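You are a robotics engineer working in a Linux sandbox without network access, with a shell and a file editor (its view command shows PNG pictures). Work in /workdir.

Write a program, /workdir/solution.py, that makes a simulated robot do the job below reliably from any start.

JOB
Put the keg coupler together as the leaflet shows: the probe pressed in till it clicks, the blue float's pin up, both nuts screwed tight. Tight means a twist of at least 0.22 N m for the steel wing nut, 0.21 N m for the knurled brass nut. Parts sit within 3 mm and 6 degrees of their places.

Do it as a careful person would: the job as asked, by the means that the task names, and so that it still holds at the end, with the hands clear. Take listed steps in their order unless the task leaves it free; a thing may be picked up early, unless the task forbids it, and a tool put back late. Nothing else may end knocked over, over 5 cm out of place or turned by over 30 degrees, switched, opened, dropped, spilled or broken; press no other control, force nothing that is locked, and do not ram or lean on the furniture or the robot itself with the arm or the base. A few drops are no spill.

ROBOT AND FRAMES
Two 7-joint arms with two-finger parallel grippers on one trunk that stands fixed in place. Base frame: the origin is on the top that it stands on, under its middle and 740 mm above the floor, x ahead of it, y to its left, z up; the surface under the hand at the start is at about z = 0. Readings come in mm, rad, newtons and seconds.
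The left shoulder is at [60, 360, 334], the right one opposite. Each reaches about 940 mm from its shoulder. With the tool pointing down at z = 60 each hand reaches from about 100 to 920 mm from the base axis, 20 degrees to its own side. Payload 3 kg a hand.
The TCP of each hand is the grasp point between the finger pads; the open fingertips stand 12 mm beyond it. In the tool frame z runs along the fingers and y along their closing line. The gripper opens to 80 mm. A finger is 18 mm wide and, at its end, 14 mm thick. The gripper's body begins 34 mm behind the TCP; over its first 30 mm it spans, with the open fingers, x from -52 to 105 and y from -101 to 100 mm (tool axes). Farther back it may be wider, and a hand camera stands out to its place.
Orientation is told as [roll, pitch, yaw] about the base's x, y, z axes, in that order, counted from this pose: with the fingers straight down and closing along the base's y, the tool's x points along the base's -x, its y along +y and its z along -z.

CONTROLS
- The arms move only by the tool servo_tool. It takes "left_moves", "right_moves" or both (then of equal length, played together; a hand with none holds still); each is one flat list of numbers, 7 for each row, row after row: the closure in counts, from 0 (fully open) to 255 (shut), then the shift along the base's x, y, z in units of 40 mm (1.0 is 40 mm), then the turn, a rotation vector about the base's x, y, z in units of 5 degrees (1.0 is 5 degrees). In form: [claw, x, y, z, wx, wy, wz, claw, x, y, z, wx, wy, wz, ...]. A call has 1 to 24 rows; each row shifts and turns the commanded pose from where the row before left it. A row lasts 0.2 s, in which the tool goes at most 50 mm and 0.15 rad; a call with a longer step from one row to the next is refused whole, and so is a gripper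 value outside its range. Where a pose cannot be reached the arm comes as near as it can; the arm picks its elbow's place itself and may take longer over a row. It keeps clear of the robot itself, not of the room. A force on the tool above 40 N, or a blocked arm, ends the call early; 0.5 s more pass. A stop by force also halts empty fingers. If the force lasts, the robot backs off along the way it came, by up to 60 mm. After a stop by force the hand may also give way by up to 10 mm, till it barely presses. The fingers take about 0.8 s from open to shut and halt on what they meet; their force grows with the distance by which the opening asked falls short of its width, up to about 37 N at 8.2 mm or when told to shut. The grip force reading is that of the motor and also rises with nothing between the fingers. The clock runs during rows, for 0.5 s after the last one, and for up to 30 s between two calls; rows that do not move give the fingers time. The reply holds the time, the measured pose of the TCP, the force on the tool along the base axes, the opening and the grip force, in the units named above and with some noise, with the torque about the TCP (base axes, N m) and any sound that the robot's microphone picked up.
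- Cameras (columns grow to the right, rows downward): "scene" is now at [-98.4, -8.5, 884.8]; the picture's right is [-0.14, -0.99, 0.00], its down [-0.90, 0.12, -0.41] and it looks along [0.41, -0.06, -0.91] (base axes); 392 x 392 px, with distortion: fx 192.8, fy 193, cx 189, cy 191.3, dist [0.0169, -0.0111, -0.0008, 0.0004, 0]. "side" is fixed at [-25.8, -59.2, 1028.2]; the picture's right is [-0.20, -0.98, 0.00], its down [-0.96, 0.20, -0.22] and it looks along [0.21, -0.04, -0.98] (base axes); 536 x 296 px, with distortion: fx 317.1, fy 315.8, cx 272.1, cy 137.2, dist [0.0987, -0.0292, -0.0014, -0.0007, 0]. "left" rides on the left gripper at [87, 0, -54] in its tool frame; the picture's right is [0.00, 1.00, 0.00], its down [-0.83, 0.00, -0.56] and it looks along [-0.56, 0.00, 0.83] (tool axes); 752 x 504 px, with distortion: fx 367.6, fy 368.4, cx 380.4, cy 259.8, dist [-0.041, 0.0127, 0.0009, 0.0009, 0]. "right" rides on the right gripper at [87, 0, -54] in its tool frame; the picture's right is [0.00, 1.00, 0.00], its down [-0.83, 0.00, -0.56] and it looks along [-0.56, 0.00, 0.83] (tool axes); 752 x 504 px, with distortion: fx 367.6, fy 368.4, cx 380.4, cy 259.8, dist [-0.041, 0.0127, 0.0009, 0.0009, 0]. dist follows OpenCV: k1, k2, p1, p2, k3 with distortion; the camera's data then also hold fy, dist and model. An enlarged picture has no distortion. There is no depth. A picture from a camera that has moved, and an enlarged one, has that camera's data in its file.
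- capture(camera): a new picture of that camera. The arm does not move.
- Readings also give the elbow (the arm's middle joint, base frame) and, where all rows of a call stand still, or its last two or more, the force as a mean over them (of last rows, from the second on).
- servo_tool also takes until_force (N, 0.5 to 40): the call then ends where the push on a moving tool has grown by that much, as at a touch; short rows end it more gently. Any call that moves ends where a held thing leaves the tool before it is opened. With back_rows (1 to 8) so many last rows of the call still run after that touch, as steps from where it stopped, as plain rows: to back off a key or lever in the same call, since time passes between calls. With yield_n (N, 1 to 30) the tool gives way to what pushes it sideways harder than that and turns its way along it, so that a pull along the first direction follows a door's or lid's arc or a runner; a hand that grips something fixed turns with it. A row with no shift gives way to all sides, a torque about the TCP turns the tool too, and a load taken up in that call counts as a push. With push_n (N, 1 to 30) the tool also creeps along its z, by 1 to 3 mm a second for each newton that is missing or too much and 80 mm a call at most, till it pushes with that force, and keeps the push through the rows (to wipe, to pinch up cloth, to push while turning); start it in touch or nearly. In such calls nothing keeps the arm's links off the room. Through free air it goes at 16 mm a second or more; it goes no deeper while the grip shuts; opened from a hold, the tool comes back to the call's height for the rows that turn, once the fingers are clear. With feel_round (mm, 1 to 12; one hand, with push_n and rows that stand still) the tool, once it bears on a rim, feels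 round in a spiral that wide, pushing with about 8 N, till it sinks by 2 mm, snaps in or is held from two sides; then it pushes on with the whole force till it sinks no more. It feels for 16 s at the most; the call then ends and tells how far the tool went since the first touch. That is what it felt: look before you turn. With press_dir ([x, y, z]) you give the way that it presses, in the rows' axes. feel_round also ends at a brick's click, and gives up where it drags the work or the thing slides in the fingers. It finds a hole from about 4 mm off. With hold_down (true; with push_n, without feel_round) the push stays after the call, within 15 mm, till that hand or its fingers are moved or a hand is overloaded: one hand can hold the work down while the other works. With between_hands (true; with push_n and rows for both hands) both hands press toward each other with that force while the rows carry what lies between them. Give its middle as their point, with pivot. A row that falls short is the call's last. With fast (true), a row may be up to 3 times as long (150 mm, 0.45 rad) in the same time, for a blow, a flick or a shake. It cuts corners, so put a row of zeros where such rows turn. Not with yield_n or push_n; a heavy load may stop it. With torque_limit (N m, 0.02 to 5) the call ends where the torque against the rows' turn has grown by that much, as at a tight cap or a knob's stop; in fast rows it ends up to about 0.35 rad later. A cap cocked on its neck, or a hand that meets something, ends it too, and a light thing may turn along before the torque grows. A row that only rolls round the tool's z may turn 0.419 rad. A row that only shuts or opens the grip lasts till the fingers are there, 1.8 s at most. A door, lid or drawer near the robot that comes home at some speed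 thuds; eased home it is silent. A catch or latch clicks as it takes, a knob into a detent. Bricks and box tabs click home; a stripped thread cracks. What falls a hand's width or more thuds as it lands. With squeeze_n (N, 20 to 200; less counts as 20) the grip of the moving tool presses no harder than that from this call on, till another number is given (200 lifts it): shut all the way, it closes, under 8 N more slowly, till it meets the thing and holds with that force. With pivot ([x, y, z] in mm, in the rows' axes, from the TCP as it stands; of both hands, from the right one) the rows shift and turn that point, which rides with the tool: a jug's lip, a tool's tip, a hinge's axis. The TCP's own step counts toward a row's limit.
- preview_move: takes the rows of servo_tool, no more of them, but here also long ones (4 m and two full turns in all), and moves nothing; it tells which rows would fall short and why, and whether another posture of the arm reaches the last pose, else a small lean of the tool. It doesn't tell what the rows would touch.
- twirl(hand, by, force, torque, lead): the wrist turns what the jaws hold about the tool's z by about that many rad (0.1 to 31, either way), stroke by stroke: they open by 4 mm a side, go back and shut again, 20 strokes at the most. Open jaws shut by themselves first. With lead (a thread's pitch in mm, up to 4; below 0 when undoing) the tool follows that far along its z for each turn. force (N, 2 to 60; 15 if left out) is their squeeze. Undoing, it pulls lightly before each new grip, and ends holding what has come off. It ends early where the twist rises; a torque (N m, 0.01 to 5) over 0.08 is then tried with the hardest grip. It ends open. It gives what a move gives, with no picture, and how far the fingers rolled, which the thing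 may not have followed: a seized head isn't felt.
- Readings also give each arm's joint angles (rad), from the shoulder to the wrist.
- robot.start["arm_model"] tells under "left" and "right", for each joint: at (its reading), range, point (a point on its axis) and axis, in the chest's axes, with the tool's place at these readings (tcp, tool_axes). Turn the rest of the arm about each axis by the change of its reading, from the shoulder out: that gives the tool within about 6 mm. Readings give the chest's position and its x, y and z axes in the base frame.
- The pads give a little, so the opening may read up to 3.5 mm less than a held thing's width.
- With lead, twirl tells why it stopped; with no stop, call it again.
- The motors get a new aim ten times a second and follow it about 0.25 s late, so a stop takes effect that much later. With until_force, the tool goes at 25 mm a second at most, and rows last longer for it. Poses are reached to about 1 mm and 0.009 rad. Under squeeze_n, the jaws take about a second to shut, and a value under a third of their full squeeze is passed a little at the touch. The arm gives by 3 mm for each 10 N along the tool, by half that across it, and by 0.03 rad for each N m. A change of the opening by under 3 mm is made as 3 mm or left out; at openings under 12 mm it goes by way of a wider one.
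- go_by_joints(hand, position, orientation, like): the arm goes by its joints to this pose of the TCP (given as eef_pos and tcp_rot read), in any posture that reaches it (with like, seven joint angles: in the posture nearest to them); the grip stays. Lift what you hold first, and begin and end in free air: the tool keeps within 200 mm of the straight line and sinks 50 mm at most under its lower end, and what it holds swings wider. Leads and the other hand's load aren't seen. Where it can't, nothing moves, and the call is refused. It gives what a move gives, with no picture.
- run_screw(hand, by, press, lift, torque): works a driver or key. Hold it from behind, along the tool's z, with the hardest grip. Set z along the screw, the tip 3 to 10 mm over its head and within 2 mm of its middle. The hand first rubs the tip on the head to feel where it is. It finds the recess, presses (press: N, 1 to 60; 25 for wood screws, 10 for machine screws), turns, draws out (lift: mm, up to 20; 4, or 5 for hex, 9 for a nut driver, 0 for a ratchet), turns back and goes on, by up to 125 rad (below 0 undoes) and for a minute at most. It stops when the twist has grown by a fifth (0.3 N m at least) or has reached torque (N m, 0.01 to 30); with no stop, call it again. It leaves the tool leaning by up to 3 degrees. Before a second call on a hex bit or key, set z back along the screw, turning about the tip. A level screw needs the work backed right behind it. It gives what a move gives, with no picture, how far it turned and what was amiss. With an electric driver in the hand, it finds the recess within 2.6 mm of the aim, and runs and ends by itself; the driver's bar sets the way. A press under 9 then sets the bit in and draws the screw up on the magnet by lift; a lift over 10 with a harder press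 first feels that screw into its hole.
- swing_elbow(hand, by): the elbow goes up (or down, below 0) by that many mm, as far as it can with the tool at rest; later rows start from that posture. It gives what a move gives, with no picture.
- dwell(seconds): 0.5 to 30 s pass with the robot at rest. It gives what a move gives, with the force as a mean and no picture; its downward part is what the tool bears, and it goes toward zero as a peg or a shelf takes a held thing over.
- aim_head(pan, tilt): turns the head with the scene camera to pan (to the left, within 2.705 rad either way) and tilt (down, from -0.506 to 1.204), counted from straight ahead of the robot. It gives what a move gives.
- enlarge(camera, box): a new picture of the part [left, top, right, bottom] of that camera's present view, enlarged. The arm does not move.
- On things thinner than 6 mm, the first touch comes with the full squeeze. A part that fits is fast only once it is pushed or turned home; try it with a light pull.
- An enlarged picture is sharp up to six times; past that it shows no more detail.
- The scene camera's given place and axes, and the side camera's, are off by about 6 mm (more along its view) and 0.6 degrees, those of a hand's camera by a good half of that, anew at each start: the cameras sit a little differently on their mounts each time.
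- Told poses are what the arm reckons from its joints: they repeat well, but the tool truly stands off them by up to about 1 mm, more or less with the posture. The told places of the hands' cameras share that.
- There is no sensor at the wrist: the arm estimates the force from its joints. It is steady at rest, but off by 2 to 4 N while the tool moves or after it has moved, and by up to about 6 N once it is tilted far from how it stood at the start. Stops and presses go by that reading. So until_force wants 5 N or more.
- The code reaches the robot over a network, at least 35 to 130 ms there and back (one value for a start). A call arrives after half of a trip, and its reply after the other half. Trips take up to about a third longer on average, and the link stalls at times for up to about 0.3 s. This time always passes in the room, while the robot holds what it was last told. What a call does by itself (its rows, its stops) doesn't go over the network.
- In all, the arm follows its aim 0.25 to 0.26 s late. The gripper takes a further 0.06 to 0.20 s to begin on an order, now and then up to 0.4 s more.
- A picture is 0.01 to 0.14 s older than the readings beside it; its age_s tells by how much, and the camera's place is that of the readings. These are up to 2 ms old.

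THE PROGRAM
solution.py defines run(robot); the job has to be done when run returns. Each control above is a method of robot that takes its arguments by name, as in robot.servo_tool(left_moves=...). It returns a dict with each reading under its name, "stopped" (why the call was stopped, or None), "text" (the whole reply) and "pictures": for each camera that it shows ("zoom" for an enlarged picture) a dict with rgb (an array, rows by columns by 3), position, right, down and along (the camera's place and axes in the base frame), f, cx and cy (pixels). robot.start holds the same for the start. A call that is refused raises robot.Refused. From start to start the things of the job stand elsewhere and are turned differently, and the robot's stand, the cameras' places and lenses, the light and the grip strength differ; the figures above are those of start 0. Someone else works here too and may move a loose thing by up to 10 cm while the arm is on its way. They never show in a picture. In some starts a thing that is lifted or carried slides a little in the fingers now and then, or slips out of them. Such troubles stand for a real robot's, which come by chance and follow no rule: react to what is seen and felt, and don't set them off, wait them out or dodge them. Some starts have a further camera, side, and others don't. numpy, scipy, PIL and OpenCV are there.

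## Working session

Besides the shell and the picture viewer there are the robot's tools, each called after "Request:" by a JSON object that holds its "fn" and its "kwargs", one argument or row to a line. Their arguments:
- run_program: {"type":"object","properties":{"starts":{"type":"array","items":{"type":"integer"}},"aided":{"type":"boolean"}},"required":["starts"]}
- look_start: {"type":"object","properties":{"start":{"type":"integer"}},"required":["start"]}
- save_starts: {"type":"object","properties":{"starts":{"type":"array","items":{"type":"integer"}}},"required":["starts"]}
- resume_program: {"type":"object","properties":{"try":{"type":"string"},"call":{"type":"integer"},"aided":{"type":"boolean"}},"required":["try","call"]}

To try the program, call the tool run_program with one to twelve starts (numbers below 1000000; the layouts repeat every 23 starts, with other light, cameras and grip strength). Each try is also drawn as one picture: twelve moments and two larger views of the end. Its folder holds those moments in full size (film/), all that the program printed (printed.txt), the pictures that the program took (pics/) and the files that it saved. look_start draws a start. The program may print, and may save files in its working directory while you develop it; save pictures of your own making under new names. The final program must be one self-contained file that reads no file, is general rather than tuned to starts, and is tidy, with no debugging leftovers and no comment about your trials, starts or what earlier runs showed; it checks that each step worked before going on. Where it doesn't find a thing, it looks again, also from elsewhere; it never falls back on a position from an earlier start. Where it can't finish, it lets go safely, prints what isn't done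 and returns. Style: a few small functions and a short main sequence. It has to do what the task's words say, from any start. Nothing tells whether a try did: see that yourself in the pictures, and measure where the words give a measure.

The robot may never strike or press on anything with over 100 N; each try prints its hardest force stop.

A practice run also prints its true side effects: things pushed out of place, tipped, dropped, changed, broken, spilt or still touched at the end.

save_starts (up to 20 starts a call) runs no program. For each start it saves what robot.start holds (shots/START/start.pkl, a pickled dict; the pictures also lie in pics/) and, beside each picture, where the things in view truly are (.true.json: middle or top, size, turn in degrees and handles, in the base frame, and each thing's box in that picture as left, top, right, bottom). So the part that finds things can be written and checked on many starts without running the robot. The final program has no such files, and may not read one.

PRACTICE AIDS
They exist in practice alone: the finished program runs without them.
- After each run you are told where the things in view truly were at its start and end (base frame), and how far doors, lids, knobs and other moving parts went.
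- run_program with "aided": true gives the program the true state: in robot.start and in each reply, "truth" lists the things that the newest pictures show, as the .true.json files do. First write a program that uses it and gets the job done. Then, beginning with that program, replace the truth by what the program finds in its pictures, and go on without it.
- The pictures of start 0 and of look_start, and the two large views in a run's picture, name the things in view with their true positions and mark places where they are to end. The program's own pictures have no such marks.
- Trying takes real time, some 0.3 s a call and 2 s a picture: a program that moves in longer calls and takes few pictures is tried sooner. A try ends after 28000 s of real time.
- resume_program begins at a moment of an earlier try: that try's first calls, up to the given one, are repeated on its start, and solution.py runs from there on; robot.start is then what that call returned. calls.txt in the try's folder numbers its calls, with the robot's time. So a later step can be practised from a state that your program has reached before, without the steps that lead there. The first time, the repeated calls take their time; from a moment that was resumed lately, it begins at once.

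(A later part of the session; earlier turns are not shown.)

```bash
cd /workdir/dev; cat p1.py p2.py p2b.py
```

```text
"""Assembles the keg coupler as its leaflet shows.

The hand cameras are calibrated on the fingers, every part is found by
fitting its outline to pictures, and every move is checked against a model of the surroundings.
Lengths are in mm. A pose is a 4 x 4 matrix; a part's own z runs from its foot to its top.
"""
from collections import namedtuple
from itertools import cycle, product

import cv2
import numpy as np
from scipy.spatial.distance import cdist
from scipy.spatial.transform import Rotation

UP = np.array([0.0, 0.0, 1.0])
RANDOM = np.random.default_rng(0)


class Trouble(Exception):
    """A step did not go as planned."""


# ---------------------------------------------------------------- geometry

def unit(v):
    return v / (np.linalg.norm(v, axis=-1, keepdims=True) + 1e-12)


def pose(position=(0, 0, 0), rotation=np.eye(3)):
    T = np.eye(4)
    T[:3, :3], T[:3, 3] = rotation, position
    return T


def turn(axis, degrees):
    return Rotation.from_rotvec(np.radians(degrees) * unit(np.asarray(axis, float))).as_matrix()


def apply(T, points):
    return np.asarray(points, float) @ T[:3, :3].T + T[:3, 3]


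def shifted(T, shift):
    return pose(T[:3, 3] + shift, T[:3, :3])


def pointing(yaw, pitch=0.0):
    """Tool orientation: fingers down, pitched about their closing line, turned about the vertical."""
    return turn(UP, yaw) @ turn([0, 1, 0], pitch) @ np.diag([-1.0, 1.0, -1.0])


def spokes(angles):
    return np.c_[np.cos(angles), np.sin(angles), 0 * angles]


def dotted(a, b, step):
    count = int(np.linalg.norm(b - a) / step) + 1
    return a + (b - a) * (np.arange(count)[:, None] + 0.5) / count


def corners(low_high):
    return lattice(*np.transpose(low_high))


def column(a, b, radius, step=15):
    """Balls (x, y, z, radius) along a line."""
    count = int(np.linalg.norm(np.subtract(b, a)) / step) + 2
    return np.c_[np.linspace(a, b, count), np.full(count, radius)]


def lattice(*axes):
    return np.stack(np.meshgrid(*axes), -1).reshape(-1, 3)


def turned(T, degrees, point, axis=UP):
    """The pose after a turn about an axis through a point."""
    return pose(point, turn(axis, degrees)) @ shifted(T, -point)


def spun(T, like, step=0.01):
    """The pose T, turned in steps about its own z till it is most like another."""
    spin = T[:3, :3].T @ like[:3, :3]
    degrees = np.degrees(np.arctan2(spin[1, 0] - spin[0, 1], spin[0, 0] + spin[1, 1]))
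    return T @ pose(rotation=turn(UP, step * round(degrees / step)))


def heading(T, axis=0):
    """The direction of one of a pose's axes as seen from above, in degrees."""
    return np.degrees(np.arctan2(T[1, axis], T[0, axis]))


def tilt_of(T):
    return np.degrees(np.arccos(np.clip(T[2, 2], -1, 1)))


# ---------------------------------------------------------------- seeing

def edge_map(image):
    """Each pixel's edge as a vector at twice the edge's angle, and its strength."""
    gx, gy = (cv2.Scharr(image, -1, dx, 1 - dx) / 32 for dx in (1, 0))
    xx, yy, xy = (cv2.transform(a * b, np.full((1, 3), 1 / 3)) for a, b in ((gx, gx), (gy, gy), (gx, gy)))
    strength = np.sqrt(xx + yy) + 1e-6
    return np.dstack([(xx - yy) / strength, 2 * xy / strength]), strength


def likeness(logs, colour):
    """How near log colours come to a colour: red over green, green over blue, a tolerance and the most green."""
    red, green, blue = np.moveaxis(logs, -1, 0)
    hue = np.exp(((red - green - colour[0]) ** 2 + (green - blue - colour[1]) ** 2) / (-2 * colour[2] ** 2))
    return hue / (1 + np.exp(6 * (green - colour[3])))


class View:
    """A picture with its camera and its edges; what lies behind the covers (boxes' corners) is left out."""

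    def __init__(self, picture, camera, covers=()):
        K = np.array([[picture["f"], 0, picture["cx"]], [0, picture.get("fy", picture["f"]), picture["cy"]], [0, 0, 1]])
        rgb = cv2.undistort(picture["rgb"], K, np.array(picture.get("dist", [0] * 5), float))
        self.eye, self.matrix = camera[:3, 3], K @ np.linalg.inv(camera)[:3]
        self.logs = cv2.GaussianBlur(np.log(rgb.astype(np.float32) + 20), (0, 0), 0.7)
        self.edges, strength = edge_map(self.logs)
        self.focal, self.faint = picture["f"], 1.5 * np.median(strength) + 0.004
        self.open = np.pad(np.ones(np.subtract(strength.shape, 10), np.float32), 5)
        for cover in covers:
            cv2.fillConvexPoly(self.open, cv2.convexHull(np.int32(self.project(cover))), 0)
        self.lines = self.edges * (self.open / (strength + self.faint))[..., None]

    def project(self, points):
        scaled = points @ self.matrix[:, :3].T + self.matrix[:, 3]
        return scaled[..., :2] / np.maximum(scaled[..., 2:], 1)

    def sample(self, image, points):
        return cv2.remap(image, self.project(points).astype(np.float32), None, cv2.INTER_LINEAR)

    def shows(self, points):
        return self.sample(self.open, points[None])[0] > 0.5

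    def nearest_edges(self, points, tangents, reach):
        """For points on lines: the direction across, how far along it an edge lies, and how clear that is."""
        normals, pixels = unit(np.cross(tangents, points - self.eye)), self.project(points)
        tx, ty = unit(self.project(points + tangents / 10) - pixels).T
        size = 0.1 / (np.abs(((self.project(points + normals / 10) - pixels) * np.c_[-ty, tx]).sum(1)) + 1e-6)
        spread = max(reach / np.median(size), 1.0)
        steps = np.arange(-int(2 * spread) - 2, int(2 * spread) + 3)
        edges = self.sample(self.edges, points[:, None] + np.outer(size, steps)[..., None] * normals[:, None])
        profile = (edges * np.c_[ty * ty - tx * tx, -2 * tx * ty][:, None]).sum(2)
        before, here, after = profile[:, :-2], profile[:, 1:-1], profile[:, 2:]
        clear = (here > np.maximum(np.maximum(before, after), 0)) * here ** 2 / (here ** 2 + self.faint ** 2)
        place = steps[1:-1] + np.clip((after - before) / (4 * here - 2 * before - 2 * after + 1e-9), -1, 1)
        clear *= np.exp(-(place / spread) ** 2 / 2)
        best = np.arange(len(points)), (clear * np.abs(here) ** 0.2).argmax(1)
        return normals, place[best] * size, clear[best]


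class Shape:
    """A turned body, given by its profile of (radius, height) points, with further rings and lines on it."""

    def __init__(self, profile=((0, 0), (0, 1)), rings=(), lines=(), balls=(), colour=None, core=None, step=0.8):
        profile, self.colour, self.round = np.array(profile, float), colour, not len(lines)
        self.profile, (self.radius, self.length) = profile, profile.max(0)
        self.centre = (profile[:, 1].min() + self.length) / 2 * UP
        skin = [spokes(np.linspace(0, 2 * np.pi, 3 + int(r / step), endpoint=False)) * r + z * UP
                for a, b in zip(profile, profile[1:]) for r, z in [a, *dotted(a, b, 6 * step)[1:]]]
        self.balls = np.vstack([np.pad(np.vstack(skin), [(0, 0), (0, 1)]), *balls])
        self.size = (np.linalg.norm(self.balls[:, :3] - self.centre, axis=1) + self.balls[:, 3]).max()
        inside = np.zeros((int(self.length * 10) + 20, int(self.radius * 10) + 10), np.uint8)
        cv2.fillPoly(inside, [np.int32(np.round(profile * 10) + [0, 10])], 1)
        self.inside = cv2.erode(inside, np.ones((5, 5))) > 0
        sides = np.diff(profile, axis=0)
        bends = (unit(sides) * np.roll(unit(sides), 1, axis=0)).sum(1) < 0.9
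        edges = []
        for radius, height in [*profile[:-1][bends & (profile[:-1, 0] > 0)], *rings]:
            out = spokes(np.linspace(0, 2 * np.pi, 8 + int(5 * radius / step), endpoint=False))
            edges.append(np.stack([out * radius + height * UP, np.cross(UP, out)], 1))
        for line in lines:
            for a, b in zip(np.array(line[:-1], float), np.array(line[1:], float)):
                edges.append([[point, unit(b - a)] for point in dotted(a, b, step)])
        self.edges = np.concatenate(edges)
        self.flanks = np.array([[*point, side[0] / side[1]] for corner, side in zip(profile, sides)
                                if side[1] > 0.5 and corner[0] > 0
                                for point in dotted(corner, corner + side, step)]).reshape(-1, 3)
        if core is None and colour:
            z, r = RANDOM.permutation(np.argwhere(self.inside))[:40].T / 10
            core = spokes(np.arange(40) * 2.4) * 0.7 * r[:, None] + np.outer(z - 1, UP)
        self.core, self.crown = core, self

    def middle(self, T):
        return apply(T, self.centre)

    def solid(self, T):
        return np.c_[apply(T, self.balls[:, :3]), self.balls[:, 3]]

    def outline(self, T, eye):
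        """The points and directions of the edges that an eye sees of this shape at pose T."""
        eye, (r, z, slope), edges = (eye - T[:3, 3]) @ T[:3, :3], self.flanks.T, [self.edges]
        cosine = (r + slope * (eye[2] - z)) / (np.hypot(*eye[:2]) + 1e-6)
        for side in (-1, 1):
            out = spokes(np.arctan2(eye[1], eye[0]) + side * np.arccos(np.clip(cosine, -1, 1)))
            limb = np.stack([out * r[:, None] + np.outer(z, UP), unit(out * slope[:, None] + UP)], 1)
            edges.append(limb[np.abs(cosine) < 1])
        points, tangents = np.concatenate(edges).transpose(1, 0, 2)
        ways = np.arange(0.7, self.length + 2 * self.radius, 0.7 + self.length / 50)
        rays = points[:, None] + unit(eye - points)[:, None] * ways[:, None]
        rows = np.clip(rays[..., 2] * 10 + 10.5, 0, len(self.inside) - 1).astype(int)
        columns = np.minimum(np.hypot(rays[..., 0], rays[..., 1]) * 10 + 0.5, self.inside.shape[1] - 1).astype(int)
        seen = ~self.inside[rows, columns].any(1)
        return apply(T, points[seen]), tangents[seen] @ T[:3, :3].T

    def painted(self, T, views):
        """How much of the shape at pose T shows its colour."""
        if self.colour is None:
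            return 1.0
        core = apply(T, self.core)
        marks = [likeness(view.sample(view.logs, core[None])[0], self.colour)[view.shows(core)] for view in views]
        return np.concatenate([[0], *marks]).mean()


def fit(shape, T, views, freedom, reach=1.5):
    """Moves the pose till the outline lies on the views' edges; also tells which share of it then does.

    Each row of freedom is a shift and a turn about the shape's middle by which the pose may be off.
    """
    freedom, moved, share = np.array(freedom, float), np.zeros(len(freedom)), 0.0
    for reach in np.geomspace(reach, 0.1, 9):
        middle, found = shape.middle(T), [np.zeros((0, 8))]
        for view in views:
            points, tangents = shape.outline(T, view.eye)
            shown = view.shows(points)
            if shown.any():
                normals, offsets, clear = view.nearest_edges(points[shown], tangents[shown], reach)
                found.append(np.c_[normals, np.cross(points[shown] - middle, normals), offsets, clear])
        found = np.vstack(found)
        if len(found) < 12:
            return T, 0.0
        J, offsets, clear, step = found[:, :6] @ freedom.T, found[:, 6], found[:, 7], 0 * moved
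        noise = np.median(np.abs(offsets[clear >= np.median(clear)])) + 0.03
        for scale in (3, 1.5, 1):
            weights = clear / ((scale * noise) ** 2 + (offsets - J @ step) ** 2) / 10
            step = np.linalg.solve((J.T * weights) @ J + np.eye(len(step)), (J.T * weights) @ offsets - moved)
        moved, (shift, spin), share = moved + step, (step @ freedom).reshape(2, 3), clear.sum() / (len(clear) + 10)
        T = pose(middle + shift, Rotation.from_rotvec(spin).as_matrix()) @ shifted(T, -middle)
    return T, share


def best_fit(shape, starts, views, freedom, reach=1.5):
    """Of the fits from these poses the one that shows best in outline and colour, and its score."""
    fits = [fit(shape, T, views, freedom, reach) for T in starts]
    return max(((T, share * shape.painted(T, views) ** 0.5) for T, share in fits), key=lambda found: found[1])


def search(shape, starts, shifts, views, step):
    """These poses, each at the shift (they are step mm apart) where its outline meets most edges; the best first."""
    scores = np.zeros((len(starts), len(shifts)))
    for view in views:
        blur = 0.5 * step * view.focal / np.linalg.norm(shape.middle(starts[0]) - view.eye)
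        lines = cv2.GaussianBlur(view.lines, (0, 0), blur)
        for score, T in zip(scores, starts):
            points, tangents = (a[np.linspace(0, len(a) - 1, 120).astype(int)] for a in shape.outline(T, view.eye))
            tx, ty = unit(view.project(points + tangents / 10) - view.project(points)).T
            found = view.sample(lines, points + shifts[:, None]).reshape(len(shifts), -1)
            score += found @ np.c_[ty * ty - tx * tx, -2 * tx * ty].ravel()
    return [shifted(starts[k], shifts[scores[k].argmax()]) for k in np.argsort(-scores.max(1))]


def locate(shape, T, views, span):
    """A resting part's pose within span mm of a guess, however it is turned, and a score of how well it shows."""
    upright, across = abs(T[2, 2]) > 0.95, np.linspace(-span, span, 21)
    starts = [turned(T, yaw, shape.middle(T)) for yaw in range(0, 360, 360 if upright and shape.round else 6)]
    starts = search(shape, starts, lattice(across, across, [0]), views, span / 10)[:6]
    freedom = np.diag([3, 3, 1 if views[1:] else 0.1, 0, 0, 0.1] if upright else [3, 3, 3, 0.05, 0.05, 0.1])
    return best_fit(shape, [T, *starts], views, freedom, 1 + span / 15)


class Overview:
    """Several views laid over each other as seen from above, level by level."""

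    def __init__(self, views, low, high, step=1.5):
        self.views, self.low, self.step, self.levels = views, low, step, {}
        self.grid = np.dstack(np.meshgrid(*(np.arange(a, b, step) for a, b in zip(low, high)), [0.0]))

    def outside(self, T, x, y):
        return (np.abs(apply(np.linalg.inv(T), self.grid))[..., :2] > [x, y]).any(-1)

    def level(self, z, colour):
        """The views' mean edges at height z, or their mean likeness to a colour."""
        if (z, colour) not in self.levels:
            total, count = 0, 0.4
            for view in self.views:
                warp = view.matrix @ [[self.step, 0, self.low[0]], [0, self.step, self.low[1]], [0, 0, z], [0, 0, 1]]
                logs, shown = (cv2.warpPerspective(image, warp, self.grid.shape[1::-1], flags=cv2.WARP_INVERSE_MAP + 1)
                               for image in (view.logs, view.open))
                if colour:
                    marks = likeness(logs, colour)[None]
                else:
                    edges, strength = edge_map(logs)
                    marks = cv2.GaussianBlur(edges / (strength + 0.04)[..., None], (0, 0), 0.7).transpose(2, 0, 1)
                total, count = total + marks * shown, count + shown
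            self.levels[z, colour] = np.ascontiguousarray(total / count)
        return self.levels[z, colour]

    def match(self, points, weights, colour=None):
        """The weighted mean of the levels at these points, for each shift of them across the table."""
        total = np.zeros(self.grid.shape[:2], np.float32)
        for (x, y, z), weight in zip(np.round(points / [self.step, self.step, 2]).astype(int), weights.tolist()):
            (rows, to_rows), (columns, to_columns) = (
                [slice(max(d, 0), max(size + min(d, 0), 0)) for d in (shift, -shift)]
                for shift, size in zip((y, x), total.shape))
            for marks, factor in zip(self.level(2 * z, colour), weight):
                total[to_rows, to_columns] += marks[rows, columns] * factor
        return np.maximum(total, 0) / len(points)

    def guesses(self, shape, rests, count, free=True):
        """The poses at which the shape, in one of its ways to rest, best matches in outline and colour."""
        scores = []
        for T in rests:
            points, tangents = shape.outline(T, 5000 * UP)
            flat = np.flatnonzero(np.abs(tangents[:, 2]) < 0.95)
            chosen = flat[np.linspace(0, len(flat) - 1, 60).astype(int)]
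            tx, ty = unit(tangents[chosen, :2]).T
            scores.append(free * (self.match(points[chosen], np.c_[ty * ty - tx * tx, -2 * tx * ty]) + 0.06))
            if shape.colour:
                ways, middle = spokes(np.arange(25) * np.pi / 12), shape.middle(T)
                rim = points[(points @ ways.T).argmax(0)] * [1, 1, 0] + 7 * ways + middle[2] * UP
                rim = np.vstack([dotted(a, b, 2) for a, b in zip(rim, rim[1:])])
                samples = np.vstack([apply(T, shape.core[:12]), rim[np.arange(12) * len(rim) // 12]])
                scores[-1] *= self.match(samples, np.repeat([[1], [-0.7]], 12, 0), shape.colour) ** 2
        scores, found, apart = np.array(scores), [], int(max(10, shape.length / 4, shape.radius) / self.step)
        for _ in range(count):
            k, y, x = np.unravel_index(scores.argmax(), scores.shape)
            found.append(shifted(rests[k], self.grid[y, x]))
            alike = [abs(T[2, 2] - rests[k][2, 2]) < 0.2 for T in rests]
            scores[alike, max(y - apart, 0):y + apart + 1, max(x - apart, 0):x + apart + 1] = -1
        return found


# ---------------------------------------------------------------- the things

GREY, BLACK, BLUE = (0.06, 0.05, 0.14, 9), (0.04, 0.03, 0.16, 4.6), (-0.2, -0.33, 0.19, 9)
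RED, BRASS = (0.9, 0.08, 0.25, 9), (0.25, 0.65, 0.2, 9)


class Part(Shape):
    """A part to be fitted. It rests at one of its tilts, or upright in a holder with its foot at the socket height.

    Holds are the places on its axis where it can be gripped, as (height, width, cost); depth tells how far past the
    TCP such a place comes to lie. Once the part is fitted only its crown shows, from the sunk height up.
    """

    def __init__(self, name, profile, holds, depth, tilts, socket=None, sunk=0, soft=False, **looks):
        super().__init__(profile, **looks)
        self.name, self.holds, self.depth, self.tilts, self.socket, self.soft = name, holds, depth, tilts, socket, soft
        if sunk:
            self.crown = Shape(np.maximum(profile, [0, sunk]), colour=self.colour)

    def resting(self, tilt):
        """Poses on the table at this tilt, with the middle over the origin."""
        r, z = self.profile.T
        T = pose(rotation=turn([0, 1, 0], tilt))
        T = shifted(T, -self.middle(T) * [1, 1, 0] - (z * T[2, 2] - r * T[0, 2]).min() * UP)
        count = 1 if self.round and tilt % 180 == 0 else 12 + int(self.length / 2.5)
        return [turned(T, yaw, 0 * UP) for yaw in np.arange(count) * 360 / count]


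def box(x, y, z, middle=(0, 0)):
    return [(middle[0] + x * a, middle[1] + y * b, z) for a, b in ((1, 1), (-1, 1), (-1, -1), (1, -1), (1, 1))]


def circle(radius, centre):
    return spokes(np.linspace(0, 2 * np.pi, 25)) * radius + centre


def slab(low, high, radius):
    """Balls that fill a level rectangle."""
    inner = [np.linspace(a + radius, b - radius, int((b - a) / 7)) for a, b in zip(low[:2], high)]
    return np.pad(lattice(*inner, low[2:]), [(0, 0), (0, 1)], constant_values=radius)


def finger_covers(width):
    pad = corners([[-9, width / 2, -6.5], [9, width / 2 + 14.5, 11]])
    shank = np.vstack([corners([[-10, 8, -8], [10, 15, -6]]), corners([[-11, 22, -34], [11, 32, -34]])]) + [0, width / 2, 0]
    return [part * [1, side, 1] for part in (pad, shank) for side in (1, -1)]


FINGER_EDGES = np.array([
    [[7, 0.5, 10.3], [7, 7.8, 10.52]], [[8.85, 9.49, 4], [8.85, 9.47, -6]], [[9.05, 14.22, 4], [8.95, 14.37, -6]],
    [[9.27, 17.15, -9.23], [10.4, 24.41, -21.76]], [[7.7, 8.04, -6.65], [-7.8, 8.04, -6.65]],
    [[-9.11, 8.85, -7.95], [-9.6, 12.62, -14.55]], [[-9, 0.42, -5.93], [-9, 7.21, -6.12]],
    [[-8.67, 0.02, -1.5], [-8.7, 0.08, -6]]])
PROBE = Part("steel probe",
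             [(0, 8), (4, 8), (4, 0), (8.5, 0), (10, 1.5), (10, 56), (14, 56), (14, 62), (11, 62), (11.1, 83.4), (10.1, 84),
              (9.6, 82.8), (9.6, 81.7), (7, 81.7), (6.3, 80.8), (6.3, 60), (0, 60)],
             holds=[(73, 22, 0), (81, 22, 2), (59, 28, 3), (45, 20, 7), (33, 20, 8), (21, 20, 9), (9, 20, 10)],
             depth=3, tilts=(86, 0), sunk=56, rings=[(10.1, z) for z in (13, 15, 39, 41)], colour=GREY, step=1.2)
FLOAT = Part("blue float", [(0, 0), (4, 0), (5.7, 2.7), (5.7, 19), (3.2, 23.1), (3.2, 26), (0, 26)],
             holds=[(16, 11.4, 0), (8, 11.4, 9)], depth=5, tilts=(0, 90), colour=BLUE)
FLOAT.crown = Shape([(0, 29), (6.3, 29), (6.3, 31), (0, 31)], colour=BLUE)    # the probe's mouth, blue once the float is in
SEAL = Part("black seal", [(5.3, 0), (9, 0), (9, 5), (5.3, 5), (4.5, 4.2), (4.5, 0.8), (5.3, 0)],
            holds=[(2.5, 18, 0)], depth=11.6, tilts=(0,), socket=25, soft=True, colour=BLACK,
            core=spokes(np.arange(24) * 2.4) * 7 + 4.5 * UP)
STEEL_TAIL = Part("steel hose tail",
                  [(3, 0), (4, 0), (4, 3.9), (9.8, 3.9), (9.8, 6.9), (4.4, 6.9), (4.4, 23), (5, 23), (4.1, 30), (5, 30),
                   (4.1, 37), (5, 37), (4.1, 44), (3, 44), (3, 0)],
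                  holds=[(30, 10, 0), (38, 10, 2), (5, 19.6, 9)], depth=3, tilts=(98, 180), socket=21, sunk=3.9, colour=GREY)
WING_NUT = Part("steel wing nut",
                [(11.5, 0), (14, 0), (15, 0.8), (15, 16.5), (14, 17.5), (5.6, 17.5), (5.6, 14.8), (11.5, 14.8), (11.5, 0)],
                holds=[(11, 30, 0)], depth=7, tilts=(0, 180),
                lines=[[(x * a, 2.2 * b, z) for x, z in ((15.5, 16.5), (23.5, 20.5), (27, 20.5), (28.4, 18), (26.6, 6.3),
                                                         (22.3, 4.6), (15.5, 3))] for a in (1, -1) for b in (1, -1)],
                balls=[column([-26, 0, z], [26, 0, z], 2.5, 4) for z in (7, 12, 18)], colour=GREY)
VALVE = Part("red valve",
             [(0, 0), (2.5, 0), (5.8, 7), (5.8, 15), (9.5, 15), (9.5, 20), (5.2, 20), (4.5, 19.4), (4.5, 13), (0, 13)],
             holds=[(17.5, 19, 0), (9, 11.6, 9)], depth=9, tilts=(0, 180, 65), sunk=15, soft=True, colour=RED)
BRASS_TAIL = Part("brass hose tail",
                  [(2.6, 0), (4, 0), (4, 4), (9.8, 4), (9.8, 7), (4, 7), (4, 16.5), (4.6, 16.5), (3.7, 23.5), (4.6, 23.5),
                   (3.7, 30.5), (4.6, 30.5), (3.7, 37.5), (2.6, 37.5), (2.6, 0)],
                  holds=[(25, 9.2, 0), (32, 9.2, 2), (5, 19.6, 9)], depth=3, tilts=(100, 180), socket=21, sunk=4, colour=BRASS)
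BRASS_NUT = Part("knurled brass nut",
                 [(11.5, 0), (14.5, 0), (15.5, 0.8), (15.5, 18.5), (14.5, 19.5), (5.2, 19.5), (5.2, 16.8), (11.5, 16.8), (11.5, 0)],
                 holds=[(12, 31, 0)], depth=7, tilts=(0, 180, 90), colour=BRASS)
PARTS = [PROBE, FLOAT, SEAL, STEEL_TAIL, WING_NUT, VALVE, BRASS_TAIL, BRASS_NUT]
BORE = Shape([(10.5, 74), (19, 74), (19, 94.3), (17.5, 96), (11.5, 96), (10.5, 94.6), (10.5, 74)], colour=GREY)
PORT = Shape([(6.3, 66), (12.6, 66), (12.6, 72), (10.8, 72), (10.8, 88.5), (10.2, 90), (7.4, 90), (6.3, 89), (6.3, 66)], colour=GREY)
Seat = namedtuple("Seat", "socket base height home", defaults=(None,))    # heights of the foot: put in, and made fast
SEATS = {PROBE: Seat(BORE, BORE, 41.5, 40), FLOAT: Seat(BORE, PROBE, 90), SEAL: Seat(BORE, PROBE, 122),
         STEEL_TAIL: Seat(BORE, SEAL, 123), WING_NUT: Seat(BORE, STEEL_TAIL, 121, 115.5), VALVE: Seat(PORT, PORT, 75),
         BRASS_TAIL: Seat(PORT, VALVE, 91), BRASS_NUT: Seat(PORT, BRASS_TAIL, 87.5, 82)}
COUPLER = Shape([(0, 8), (33, 8), (33, 30), (19, 40), (19, 94.8), (17.8, 96), (11.6, 96), (10.5, 95), (10.5, 60), (0, 60)],
                lines=[box(58, 80, 8, (0, -4)), circle(10.2, (0, -60, 90)), circle(6.8, (0, -60, 90))],
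                balls=[slab([-58, -84, 5], [58, 76, 5], 3), column([0, 45, 81], [0, 108, 74], 11.5, 6),
                       column([0, -20, 52], [0, -60, 52], 10, 6), column([0, -60, 52], [0, -60, 79], 12.5, 4),
                       column([-20, 0, 62], [-48, 0, 62], 11, 6),
                       *[column([x, 25, 78], end, 6, 5) for x in (-23, 23) for end in ([x, -13, 82], [0, 42, 81])]],
                colour=GREY, core=np.array(box(45, 65, 8)[:4] * 3), step=2)
HOLDERS = [Shape(lines=[box(75, 25, 14)], balls=[slab([-75, -25, 12], [75, 25, 12], 2), slab([-75, -25, 5], [75, 25, 5], 2)],
                 colour=GREY, core=np.vstack([box(x, 16, 14)[:4] for x in (60, 35, 10)]), step=2) for _ in range(2)]
POST = Shape([(0, 0), (21, 0), (21, 300), (0, 300)], lines=[box(34, 35, 0)],
             balls=[column([0, 0, 0], [0, 0, 900], 25)], colour=GREY, step=4)
LEAFLET = Shape(lines=[[(56, -210, 265), (-93, -210, 1), (-93, 210, 1), (56, 210, 265)]],
                balls=[column([-83, y, 0], [66, y, 260], 14) for y in range(-200, 201, 20)],
                colour=GREY, core=lattice([-82], np.linspace(-190, 190, 12), [20]), step=5)
```

```bash
cd /workdir/dev; cat p3.py p4.py
```

```text
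# ---------------------------------------------------------------- arms

CAMERA_MOUNT = pose([87, 0, -54], np.array([[0, 1, 0], [-0.8267, 0, -0.5626], [-0.5626, 0, 0.8267]]).T)
HAND_BOXES = np.array([                       # low and high corners in the tool frame
    [[-21, -103, -135], [21, 103, -34]],      # body
    [[-52, -17, -85], [-21, 17, -45]],        # box on its back
    [[70, -16, -84], [108, 16, -47]],         # camera
    [[21, -6, -100], [70, 6, -72]],           # camera arm
    [[-45, -45, -290], [45, 45, -98]],        # wrist
    [[-25, -92, -175], [25, 92, -135]]], float)
FINGER_BOXES = np.array([[[-9, -1, -12], [9, 16, 9.5]], [[-6.5, -1, 9], [6.5, 16, 12]],
                         [[-11, 4, -34], [11, 27, -12]]], float)
MAST = np.vstack([column([0, 0, 70], [-170, 0, 850], 25, 25), column([-70, 0, 20], [0, 0, 20], 60, 35),
                  *[column([-30, y, 75], [58, y, 75], 22) for y in (-12, 12)]])
SIDE_WALL, BACK_WALL = 520, 700
PITCH = 1.81                                  # of both threads
PARKED = np.array([0, -0.9, 0, 2.1, 0, 1.95, -0.8])


def hand_boxes(width):
    finger = FINGER_BOXES + [0, width / 2, 0]
    return np.concatenate([finger, np.sort(finger * [1, -1, 1], axis=1), HAND_BOXES])


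def box_gaps(boxes, balls):
    """The least gap between boxes and balls."""
    outside = np.maximum(np.maximum(boxes[:, 0] - balls[:, None, :3], balls[:, None, :3] - boxes[:, 1]), 0)
    return (np.sqrt(np.einsum("ijk,ijk->ij", outside, outside)) - balls[:, 3:]).min(initial=60)


def hand_gaps(tools, width, balls, load=()):
    """For each tool pose, the least gap between the hand with its load and the balls, the table or the wall."""
    boxes, gaps = np.array([*hand_boxes(width), *load]), []
    middle, half = boxes.mean(1), np.ptp(boxes, axis=1) / 2
    for T in tools:
        local = np.c_[(balls[:, :3] - T[:3, 3]) @ T[:3, :3], balls[:, 3]]
        near = (np.abs(local[:, :3] - [28, 0, -115]) - local[:, 3:] < [140, 135, 225]).all(1)
        table = T[2, 3] + middle @ T[2, :3] - half @ np.abs(T[2, :3])
        wall = SIDE_WALL - T[1, 3] - middle @ T[1, :3] - half @ np.abs(T[1, :3])
        gaps.append(min(box_gaps(boxes, local[near]), wall.min(), table[6:].min(), 6 * table[:6].min() + 8))
    return np.array(gaps)


class Chain:
    """Kinematics of one arm, for many postures at once."""

    def __init__(self, model, chest):
        self.rest, self.axes = np.array(model["at"]), unit(np.array(model["axis"]))
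        self.points = np.array(model["point"]) + chest
        self.low, self.high = (np.array(model["range"]) + [0.1, -0.1]).T
        axes = Rotation.from_matrix(np.array(model["tool_axes"]).T).as_matrix()
        self.tool = pose(np.array(model["tcp"]) + chest, axes)

    def forward(self, q):
        """Tool poses, and the joints' places and axes."""
        T, points, axes = np.tile(np.eye(4), (len(q), 1, 1)), [], []
        for point, axis, angle in zip(self.points, self.axes, (q - self.rest).T):
            points.append(T[:, :3, :3] @ point + T[:, :3, 3])
            axes.append(T[:, :3, :3] @ axis)
            T[:, :3, :3] = T[:, :3, :3] @ Rotation.from_rotvec(np.outer(angle, axis)).as_matrix()
            T[:, :3, 3] = points[-1] - T[:, :3, :3] @ point
        return T @ self.tool, np.stack(points, 1), np.stack(axes, 1)

    def inverse(self, tools, q, steps=30):
        """Postures near q for these tool poses, and whether they reach them."""
        for _ in range(steps):
            T, points, axes = self.forward(q)
            spin = Rotation.from_matrix(tools[:, :3, :3] @ T[:, :3, :3].transpose(0, 2, 1)).as_rotvec()
            error = np.c_[(tools - T)[:, :3, 3] / 300, spin]
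            J = np.concatenate([np.cross(axes, T[:, None, :3, 3] - points) / 300, axes], 2)
            J *= np.where((q <= self.low) | (q >= self.high), 0.3, 1.0)[..., None]
            step = (J @ np.linalg.solve(J.transpose(0, 2, 1) @ J + 0.002 * np.eye(6), error[..., None]))[..., 0]
            q = np.clip(q + step / np.maximum(1, 2 * np.abs(step).max(1, keepdims=True)), self.low, self.high)
        return q, np.linalg.norm(error, axis=1) < 0.004

    def strain(self, q):
        """A cost for postures near the joints' limits, or with a straight wrist or twisted arm."""
        room = np.minimum(q - self.low, self.high - q)
        return (np.maximum(0.4 - room, 0).sum(1) + np.maximum(0.4 - np.abs(q[:, 5]), 0)) * 3 + (q[:, [2, 4]] ** 2).sum(1) * 0.3

    def links(self, q):
        """Balls that cover the arm from the shoulder to the wrist."""
        _, points, axes = self.forward(q)
        shoulder, upper, elbow, wrist, hand = (points[:, j] for j in (1, 2, 3, 5, 6))
        balls = [(shoulder + axes[:, 1] * s, 85) for s in (-65, 65)] + [(shoulder + (upper - shoulder) * t, 72) for t in (0.6, 1)]
        balls += [(elbow + axes[:, 3] * s, 65) for s in (-50, 50)]
        balls += [(elbow + (wrist - elbow) * t, 70) for t in (0.25, 0.5)]
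        balls += [(elbow + (wrist - elbow) * t + axes[:, 5] * s, 52) for t in (0.75, 1.0) for s in (-65, 0, 65)]
        balls += [(hand, 50)]
        return np.stack([np.c_[centre, np.full(len(q), radius)] for centre, radius in balls], 1)

    def link_gaps(self, q, balls):
        links = self.links(q)[:, 2:]
        gaps = [(cdist(arm[:, :3], balls[:, :3]) - arm[:, 3:] - balls[:, 3]).min() for arm in links]
        walls = np.minimum([BACK_WALL, SIDE_WALL] - links[..., :2], links[..., 2:3]) - links[..., 3:]
        return np.minimum(gaps, walls.min((1, 2)))


class Hand:
    """One arm with its gripper and camera."""

    def __init__(self, robot, name):
        self.robot, self.name, self.side = robot, name, 1 if name == "left" else -1
        self.chain = Chain(robot.start["arm_model"][name], np.array(robot.start["chest position"]))
        self.foot = column([60, 360 * self.side, 0], [60, 360 * self.side, 330], 103, 55)
        self.lens, self.mount = robot.start["pictures"].get(name), CAMERA_MOUNT
        self.opening, self.part, self.grip, self.bias, self.refuge = 80, None, None, None, None
        self.read(robot.start)

    def read(self, reply):
        angles = Rotation.from_euler("xyz", reply[self.name + "_tcp_rot"]).as_matrix()
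        self.tool = pose(reply[self.name + "_eef_pos"], angles @ pointing(0))
        self.q = np.array(reply[self.name + "_joint angles"])
        self.width, self.text = reply[self.name + "_width"], reply["text"]
        self.twist = -np.dot(reply[self.name + "_moment"], self.tool[:3, 2])
        return reply["stopped"]

    def holds(self):
        """Whether something may be between the fingers; their opening does not tell that of a soft part."""
        return self.width > self.opening + 3 or self.part is not None and self.part.soft

    def load(self):
        """The box round the held part, if there is one."""
        if self.part is None:
            return []
        balls = self.part.solid(self.grip)
        return [[(balls[:, :3] - balls[:, 3:]).min(0), (balls[:, :3] + balls[:, 3:]).max(0)]]

    def body(self, q):
        """The whole arm in a posture as balls, for the other arm to keep clear of."""
        hand = apply(self.chain.forward(q[None])[0][0], [*lattice([0], [-70, 0, 70], [-20, -90]), [80, 0, -65]])
        return np.vstack([self.foot, self.chain.links(q[None])[0], np.c_[hand, np.full(len(hand), 55)]])

    def move(self, shift=0 * UP, spin=0 * UP, step=30, rests=0, **limits):
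        """Shifts and turns (a vector in degrees) in rows of at most step mm, then rests; tells if a limit ended it."""
        claw, most = 255 * (1 - self.opening / 80), 20 if limits.get("fast") else 7
        count = int(min(24 - rests, np.ceil(max(np.linalg.norm(shift) / step, np.linalg.norm(spin) / most))))
        rows = [claw, *shift / 40 / max(count, 1), *spin / 5 / max(count, 1)] * count + [claw, 0, 0, 0, 0, 0, 0] * rests
        stopped = self.read(self.robot.servo_tool(**{self.name + "_moves": [float(v) for v in rows or [claw] + [0] * 6]}, **limits))
        if stopped and "asked" not in stopped:
            raise Trouble(stopped)
        return bool(stopped)

    def servo(self, target, **options):
        """Moves straight from the measured pose to a target."""
        spin = Rotation.from_matrix(target[:3, :3] @ self.tool[:3, :3].T).as_rotvec(degrees=True)
        return self.move(target[:3, 3] - self.tool[:3, 3], spin, **options)

    def screw(self, degrees, **options):
        """Turns clockwise about the vertical and sinks by as much as a nut does."""
        return self.move(-degrees / 360 * PITCH * UP, -degrees * UP, **options)

    def withdraw(self):
        """Leaves a narrow place the way the hand came in."""
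        if self.refuge is not None and np.linalg.norm(self.refuge - self.tool[:3, 3]) > 4:
            self.servo(pose(self.refuge, self.tool[:3, :3]), step=10, rests=1)

    def open(self, width):
        self.opening = width
        self.move(rests=2)

    def picture(self, box=None):
        if box is None:
            return self.robot.capture(camera=self.name)["pictures"][self.name]
        return self.robot.enlarge(camera=self.name, box=[int(v) for v in box])["pictures"]["zoom"]

    def look(self, point=None, radius=0):
        """A view from the hand: the whole picture, or an enlarged one of a ball round a point."""
        camera, box, lens = self.tool @ self.mount, None, self.lens
        if point is not None:
            x, y, z = apply(np.linalg.inv(camera), point)
            half = np.clip(1.1 * lens["f"] * radius / z, 42, 250) * np.array([1.5, 1])
            centre = np.clip([lens["cx"] + lens["f"] * x / z, lens["cy"] + lens["f"] * y / z], half, [752, 504] - half)
            box = [*centre - half, *centre + half]
        return View(self.picture(box), camera, [apply(self.tool, cover) for cover in finger_covers(self.width)])

    def calibrate(self):
        """Finds how the camera really sits on the hand, from the edges of the open fingers."""
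        views = [View(self.picture(box), CAMERA_MOUNT) for box in ([20, 336, 271, 504], [490, 336, 741, 504])]
        finger = FINGER_EDGES + [0, self.width / 2, 0]
        fingers, across = Shape(lines=[*finger, *finger * [1, -1, 1]], step=0.7), np.arange(-8, 8.1, 0.5)
        starts = [pose(CAMERA_MOUNT[:3, 2] * along) for along in np.arange(-9, 9.1, 1.5)]
        starts = search(fingers, starts, lattice(across, across, [0]) @ CAMERA_MOUNT[:3, :3].T, views, 0.5)
        T, score = best_fit(fingers, starts[:3], views, np.diag([3, 3, 3, 0.005, 0.005, 0.005]))
        if score > 0.6:
            self.mount = np.linalg.inv(T) @ CAMERA_MOUNT

    def postures(self, tools, balls):
        """For each tool pose the best posture and its cost, which is infinite where there is none."""
        shoulders = (0.5, 0.2, 0), (0, 0.2, 0.7), (1.1, 0.2, -0.6), (0, -0.5, 0.8), (0.9, -0.6, 0), (0.3, -0.9, 1.2)
        seeds = [[*shoulder, 2.3, 0, 1.0, roll] for shoulder in shoulders for roll in (-2.2, 0.6)]
        q, reached = self.chain.inverse(np.repeat(tools, len(seeds), 0), np.tile(seeds, (len(tools), 1)))
        gaps = np.full(len(q), -1.0)
        if reached.any():
            gaps[reached] = self.chain.link_gaps(q[reached], balls)
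        cost = self.chain.strain(q) + np.maximum(60 - gaps, 0) / 12 + np.linalg.norm(q - self.q, axis=1) / 4
        cost = np.where(gaps > 5, cost, np.inf).reshape(len(tools), -1)
        return q.reshape(len(tools), -1, 7)[np.arange(len(tools)), cost.argmin(1)], cost.min(1)

    def route(self, goal, balls, direct):
        """Postures that lead to the goal through free air; ways are grown from both ends till two meet."""
        def gaps(q):
            tools = self.chain.forward(q)[0]
            return np.minimum(hand_gaps(tools, self.width, around, load), self.chain.link_gaps(q, balls)), tools[:, 2, 3]

        def free(a, b):
            for count in (4, 2 + int(np.abs(b - a).max() * 20)):
                q = np.linspace(a, b, count)
                room, heights = gaps(q)
                needed = (end_gaps - 1 + 40 * np.abs(q[:, None] - ends).max(2)).min(1, initial=30)
                if (room < needed).any() or heights.min() < end_heights.min() - 10:
                    return False
            return True

        around, ends, load = np.vstack([balls, self.foot]), np.array([self.q, goal]), self.load()
        (end_gaps, end_heights), trees = gaps(ends), ([[self.q]], [[goal]])
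        if direct and free(*ends):
            return [goal]
        for spread in np.linspace(0.15, 0.9, 600):
            via = self.q + (goal - self.q) * RANDOM.random() + spread * RANDOM.normal(size=7)
            via, met = np.clip(via, self.chain.low, self.chain.high), []
            for tree in trees:
                way = min(tree, key=lambda way: np.linalg.norm(way[-1] - via) + len(way) / 2)
                if free(way[-1], via):
                    tree.append(way + [via])
                    met.append(way)
            if len(met) == 2:
                return [*met[0][1:], via, *met[1][::-1]]
        raise Trouble("no free way for the %s arm" % self.name)

    def travel(self, target, goal, balls):
        """Goes by the joints to a tool pose in the given posture, by another route where the robot refuses one."""
        for refusals in range(5):
            stops, self.refuge = [self.q], None
            for q in self.route(goal, balls, direct=not refusals):
                stops += list(np.linspace(stops[-1], q, 2 + int(np.abs(q - stops[-1])[:6].max() / 0.9))[1:])
            try:
                for q, T in zip(stops[1:], [*self.chain.forward(np.array(stops))[0][1:-1], target]):
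                    angles = Rotation.from_matrix(T[:3, :3] @ pointing(0).T).as_euler("xyz")
                    if self.read(self.robot.go_by_joints(hand=self.name, position=T[:3, 3].tolist(),
                                                         orientation=angles.tolist(), like=q.tolist())):
                        raise Trouble("the %s arm was stopped on its way" % self.name)
            except self.robot.Refused:
                continue
            self.refuge = target[:3, 3]
            return
        raise Trouble("the robot finds no way for the %s arm" % self.name)


# ---------------------------------------------------------------- the bench

Way = namedtuple("Way", "cost tools width thickness turn", defaults=(0, 0))
LEAN_COST = [-1, -0.6, -0.05, 0.05, 0.95, 1], [40, 14, 10, 3, 2, 0]    # by the cosine of the angle between fingers and part


def aimed(point, distance, rotation):
    """The tool pose from which the camera looks at a point."""
    camera = pose(rotation=rotation) @ CAMERA_MOUNT
    return pose(point - camera[:3, 2] * distance - camera[:3, 3], rotation)


class Bench:
    """Both hands, and where the things are."""

    def __init__(self, robot):
        self.robot, self.hands = robot, [Hand(robot, "left"), Hand(robot, "right")]
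        self.places, self.delivered, self.fitted, self.failed, self.way = {}, set(), [], [], None
        self.outlooks = cycle([(0, 0), (70, -30), (-60, 60), (80, 80), (-60, -30)])

    def other(self, hand):
        return self.hands[hand is self.hands[0]]

    def things(self, *without):
        return np.vstack([MAST, *(shape.solid(T) for shape, T in self.places.items() if shape not in without)])

    def plan(self, hands, ways, *without):
        """Of these ways the best that one of the hands can go: the cost, hand, way and first posture."""
        things, ways, best = self.things(*without), sorted(ways, key=lambda way: way.cost), (np.inf, None, None, None)
        fixed = np.vstack([things, *(hand.foot for hand in self.hands)])
        for batch in (ways[k:k + 40] for k in range(0, len(ways), 40)):
            batch = [way for way in batch if way.cost + 4 < best[0] and hand_gaps(way.tools[-1:], way.width, fixed) > 0.5]
            for hand in hands if batch else ():
                tools, room = np.array([way.tools for way in batch]), np.vstack([things, self.other(hand).body(PARKED)])
                gaps = np.array([hand_gaps(way.tools, way.width, np.vstack([room, hand.foot])) for way in batch])
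                first, costs = hand.postures(tools[:, 0], room)
                q = first
                costs += [way.cost for way in batch] + np.maximum(25 - gaps[:, 0], 0) / 5
                costs += np.interp(gaps.min(1), [0.5, 1, 3, 6, 15], [99, 12, 5, 2, 0])
                for failed in self.failed:
                    costs += 6 * np.exp(-(((tools[:, -1] - failed) * [3, 3, 3, 0.05]) ** 2).sum((1, 2)))
                for later in tools[:, 1:].transpose(1, 0, 2, 3):
                    q, reached = hand.chain.inverse(later, q, 10)
                    costs += np.where(reached & (hand.chain.link_gaps(q, room) > 3), hand.chain.strain(q) / 4, np.inf)
                if costs.min() < min(best[0], 99):
                    best = costs.min(), hand, batch[costs.argmin()], first[costs.argmin()]
        return best

    def go(self, hand, target, posture=None):
        balls = np.vstack([self.things(), self.other(hand).body(self.other(hand).q)])
        if posture is None:
            (posture,), (cost,) = hand.postures(target[None], balls)
            if cost == np.inf:
                raise Trouble("the %s arm has no posture for a pose" % hand.name)
        hand.travel(target, posture, balls)

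    def park(self, hand):
        if np.abs(hand.q - PARKED).max() > 0.15:
            self.go(hand, hand.chain.forward(PARKED[None])[0][0], PARKED)

    def approach(self, plan):
        """Brings the planned hand to the beginning of its way."""
        _, hand, way, posture = plan
        if hand is None:
            raise Trouble("there is no room for a hand")
        self.way = way
        self.park(self.other(hand))
        if hand.part is None:
            hand.open(way.width)
        self.go(hand, way.tools[0], posture)
        hand.servo(way.tools[0], rests=1)
        return hand, way

    def prepare(self):
        for hand in self.hands:
            x, y, z = hand.tool[:3, 3]
            if x > 500 and y * hand.side > 50:
                hand.servo(shifted(hand.tool, [0, 70 * hand.side, max(0, 340 - z)]))
            hand.servo(pose([330, hand.tool[1, 3], 370], pointing(0)), step=45)

    def survey(self):
        """Looks over the table with both hands, from another place each time, and finds all that is not fitted yet."""
        x, y = next(self.outlooks)
        for hand in sorted(self.hands, key=lambda hand: hand.tool[2, 3]):
            hand.open(80)
            self.go(hand, pose([330, (170 + y) * hand.side, 370], pointing(0)))
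        pictures = [(hand, hand.tool, hand.picture()) for hand in self.hands]
        for hand in self.hands:
            self.go(hand, aimed([260 + x, (150 + y) * hand.side, 0], 420, pointing(0, 34)))
            if hand.mount is CAMERA_MOUNT:
                hand.calibrate()
        if any(hand.mount is CAMERA_MOUNT for hand in self.hands):
            raise Trouble("a camera does not show its fingers clearly")
        views = [View(picture, tool @ hand.mount, [apply(tool, cover) for cover in finger_covers(80)])
                 for hand, tool, picture in pictures] + [hand.look() for hand in self.hands]
        self.find_fixtures(Overview(views, (-20, -430), (620, 400), 2.5))
        overview = Overview(views, (-20, -430), (620, 400))
        for part in PARTS:
            if part not in self.fitted:
                self.find_part(part, overview)
        if BORE not in self.places:
            self.find_sockets()

    def find_fixtures(self, overview):
        def settle(shape, guesses):
            self.places[shape] = best_fit(shape, guesses, overview.views, np.diag([5, 5, 0.5, 0, 0, 0.1]), 4)[0]

        def rests(yaws, x=0):
            return [pose([x, 0, 0], turn(UP, yaw)) for yaw in yaws]

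        behind = lattice(np.arange(-150, 151, 7), np.arange(-400, 401, 7), [0])
        settle(LEAFLET, search(LEAFLET, rests(range(-24, 25, 2), 560), behind, overview.views[:2], 7)[:8])
        if COUPLER not in self.places:
            settle(POST, search(POST, rests([0], 560), behind, overview.views[:2], 7))
            settle(COUPLER, overview.guesses(COUPLER, rests(range(0, 360, 4)), 5))
        free = True
        for holder in HOLDERS:
            settle(holder, overview.guesses(holder, rests(range(0, 180, 4)), 5, free))
            free = overview.outside(self.places[holder], 95, 45)

    def guesses(self, part, overview):
        """Groups of poses at which a part may be, the likeliest group first."""
        places = self.places
        if part.socket:
            yield [places[holder] @ pose([x, 0, part.socket]) for holder in HOLDERS for x in (-50, 0, 50)]
        free = overview.outside(places[LEAFLET], 105, 215) & overview.outside(places[POST], 42, 42)
        free &= overview.outside(places[COUPLER], *((40, 125) if part.colour is GREY else (30, 30)))
        for holder in HOLDERS:
            free &= overview.outside(places[holder], 78, 28)
        for tilt in part.tilts:
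            yield overview.guesses(part, part.resting(tilt), 4, free)
        rest = part.resting(part.tilts[0])[0]
        yield [places[COUPLER] @ shifted(rest, p) for p in lattice([-60, -30, 30, 60], np.arange(-75, 76, 30), [0])]

    def floor(self, point):
        """The height of what a thing rests on at this point: the coupler's plate or the table."""
        return 8.0 * (np.abs(apply(np.linalg.inv(self.places[COUPLER]), point)[:2] - [0, -4]) < [58, 80]).all()

    def find_part(self, part, overview):
        """Takes enlarged pictures of the likely places till one shows the part clearly; else the best one has to do."""
        self.places.pop(part, None)
        span, best = 6 + part.length / 7, 0.3
        for guesses in self.guesses(part, overview):
            found = [locate(part, shifted(T, self.floor(part.middle(T)) * UP), overview.views, span) for T in guesses]
            for T, _ in sorted(found, key=lambda found: -found[1])[:2]:
                shown = [view.shows(apply(T, part.core)).mean() - np.linalg.norm(view.eye - T[:3, 3]) / 1000
                         for view in overview.views[-2:]]
                view = self.hands[np.argmax(shown)].look(part.middle(T), part.size + 4 + span)
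                spot = np.r_[part.middle(T)[:2], self.floor(part.middle(T))]
                others = [shifted(part.resting(tilt)[0], spot) for tilt in part.tilts if abs(tilt - tilt_of(T)) > 10]
                for T, score in [locate(part, T, [view], span / 2), *(locate(part, T, [view], span) for T in others)]:
                    if score > best:
                        self.places[part], best = T, score
                if best > 0.42:
                    return

    def ways_to_take(self, part, scatter=0):
        """Ways to come down on a part and grip it; a lying part may be gripped askew, which turns it."""
        T, ways = self.places[part], []
        upright = abs(T[2, 2]) > 0.95
        along = heading(T, 0 if upright else 2)
        turns = product(range(0, 360, 9), [0]) if upright else product([0, 180], [0, 15, -15, 30, -30])
        for (yaw, skew), pitch, (height, thickness, cost) in product(turns, range(-60, 61, 10), part.holds):
            swing, lean, aside, back = scatter * RANDOM.uniform([-5, -5, -4, 0], [5, 5, 4, 2])
            point, skew = apply(T, height * UP), skew + swing * (not upright)
            tool = pose(point, pointing(along + yaw + skew + swing * upright, pitch + lean)) @ pose([aside, 0, -part.depth - back])
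            rise = max(self.floor(point) + 1.5 - apply(tool, lattice([-7.5, 7.5], [0], [12]))[:, 2].min(), 0)
            tool = shifted(tool, rise * UP)
            grip = np.linalg.inv(tool) @ turned(T, skew, point)
            cost += np.interp(-grip[2, 2], *LEAN_COST) - min(grip[0, 2], 0) * 2 + abs(pitch) / 30
            cost += abs(skew) / 6 + max(abs(skew) - 15, 0) * abs(height - part.centre[2]) / 20
            cost += (rise + abs(aside)) / 2 + back + 0.3 * RANDOM.random()
            if rise < 7 and box_gaps(hand_boxes(thickness + 4), part.solid(grip)) > 0:
                tools = [tool @ pose(-distance * UP) for distance in (55, 25, 0)]
                ways += [Way(cost + 14 / spare, tools, thickness + spare + abs(skew) / 2, thickness, skew)
                         for spare in ((7, 4) if scatter else (14, 7))]
        return ways

    def plan_to_take(self, part):
        plan = self.plan(self.hands, self.ways_to_take(part), part)
        if plan[0] > 13:
            ways = [way for _ in range(8) for way in self.ways_to_take(part, 1)]
            plan = min(plan, self.plan(self.hands, ways, part), key=lambda plan: plan[0])
        return plan

    def ways_to_put(self, hand, seat):
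        """Ways to lower the held part into its seat as far as the fingers allow, if that is far enough to guide it."""
        part, base = hand.part, SEATS[hand.part].base
        tools = [seat @ pose(rotation=turn(UP, yaw)) @ np.linalg.inv(hand.grip) for yaw in range(0, 360, 10)]
        entry, balls = self.places[base][2, 3] + base.length - seat[2, 3], base.solid(self.places[base])
        for short in np.arange(0, max(entry - part.length / 5, 3), 0.5):
            if hand_gaps([shifted(tools[0], short * UP)], hand.width + 2, balls) > 0:
                rises = entry + (20 if part is PROBE else 40), (entry + short) / 2 + 6, short + 3
                return [Way(0.3 * RANDOM.random(), [shifted(tool, up * UP) for up in rises], hand.width + 10) for tool in tools]
        return []

    def ways_to_lay(self, hand):
        """Ways to lay the held part on a free spot of the table, as near as can be to a tilt at which it rests."""
        part, things, ways = hand.part, self.things(), []
        spots = lattice(np.arange(200, 441, 20), np.arange(-240, 241, 20), [0])
        room = (cdist(spots[:, :2], things[:, :2]) - things[:, 3]).min(1)
        far = np.linalg.norm(spots - [330, 100 * hand.side, 0], axis=1)
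        for spot, yaw, pitch in product(spots[np.argsort(far / 10 - np.minimum(room, 120))[:3]], range(0, 360, 20), range(-60, 61, 3)):
            T = pose(rotation=pointing(yaw, pitch)) @ hand.grip
            balls = np.vstack([part.solid(T), np.pad(apply(T @ np.linalg.inv(hand.grip), lattice([-8, 8], [0], [12])), [(0, 0), (0, 1)])])
            tool = pose(spot - part.middle(T) * [1, 1, 0] + (0.5 - (balls[:, 2] - balls[:, 3]).min()) * UP, pointing(yaw, pitch))
            cost = min(abs(tilt_of(T) - tilt) / 2 + k for k, tilt in enumerate(part.tilts) if tilt < 180)
            ways.append(Way(cost + 0.3 * RANDOM.random(), [shifted(tool, 50 * UP), tool], hand.width + 14))
        return ways

    def examine(self, hand, shape, T, margin):
        """Views of a thing from where the hand is and, where there is room, from there with the wrist turned."""
        start, balls, target = hand.tool, np.vstack([self.things(), hand.foot]), (shape.middle(T), shape.size + margin)
        views = [hand.look(*target)]
        for degrees in np.array([70, -70, 45, -45]) * -np.sign(hand.q[6] + 0.8):
            sweep = [start @ pose(rotation=turn(-UP, part * degrees)) for part in (0.3, 0.7, 1)]
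            reachable = hand.chain.low[6] < hand.q[6] + np.radians(degrees) < hand.chain.high[6]
            if reachable and hand_gaps(sweep, hand.width, balls, hand.load()).min() > 8:
                hand.servo(sweep[-1], rests=1)
                views.append(hand.look(*target))
                hand.servo(start, rests=1)
                break
        return views

    def inspect(self, shape, T):
        """Views of a thing on the coupler, from an empty hand right above it."""
        above = [*T[:2, 3], max(T[2, 3] + shape.length + 35, 155)]
        hand, _ = self.approach(self.plan(self.hands, [Way(0, [pose(above, pointing(yaw))], 50) for yaw in range(0, 360, 20)]))
        return self.examine(hand, shape, T, 8)

    def find_sockets(self):
        """Measures the coupler's two openings from near by."""
        for socket, y in ((PORT, -60), (BORE, 0)):
            guess = self.places[COUPLER] @ pose([0, y, 0])
            T, score = locate(socket, guess, self.inspect(socket, guess), 6)
            if score < 0.2:
                del self.places[COUPLER]
                raise Trouble("the coupler is not where it seemed to be")
            self.places[socket] = pose([*socket.middle(T)[:2], 0])
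        x, y = self.places[BORE][:2, 3] - self.places[PORT][:2, 3]
        self.places[COUPLER] = self.places[BORE] @ pose(rotation=turn(UP, np.degrees(np.arctan2(-x, y))))
```

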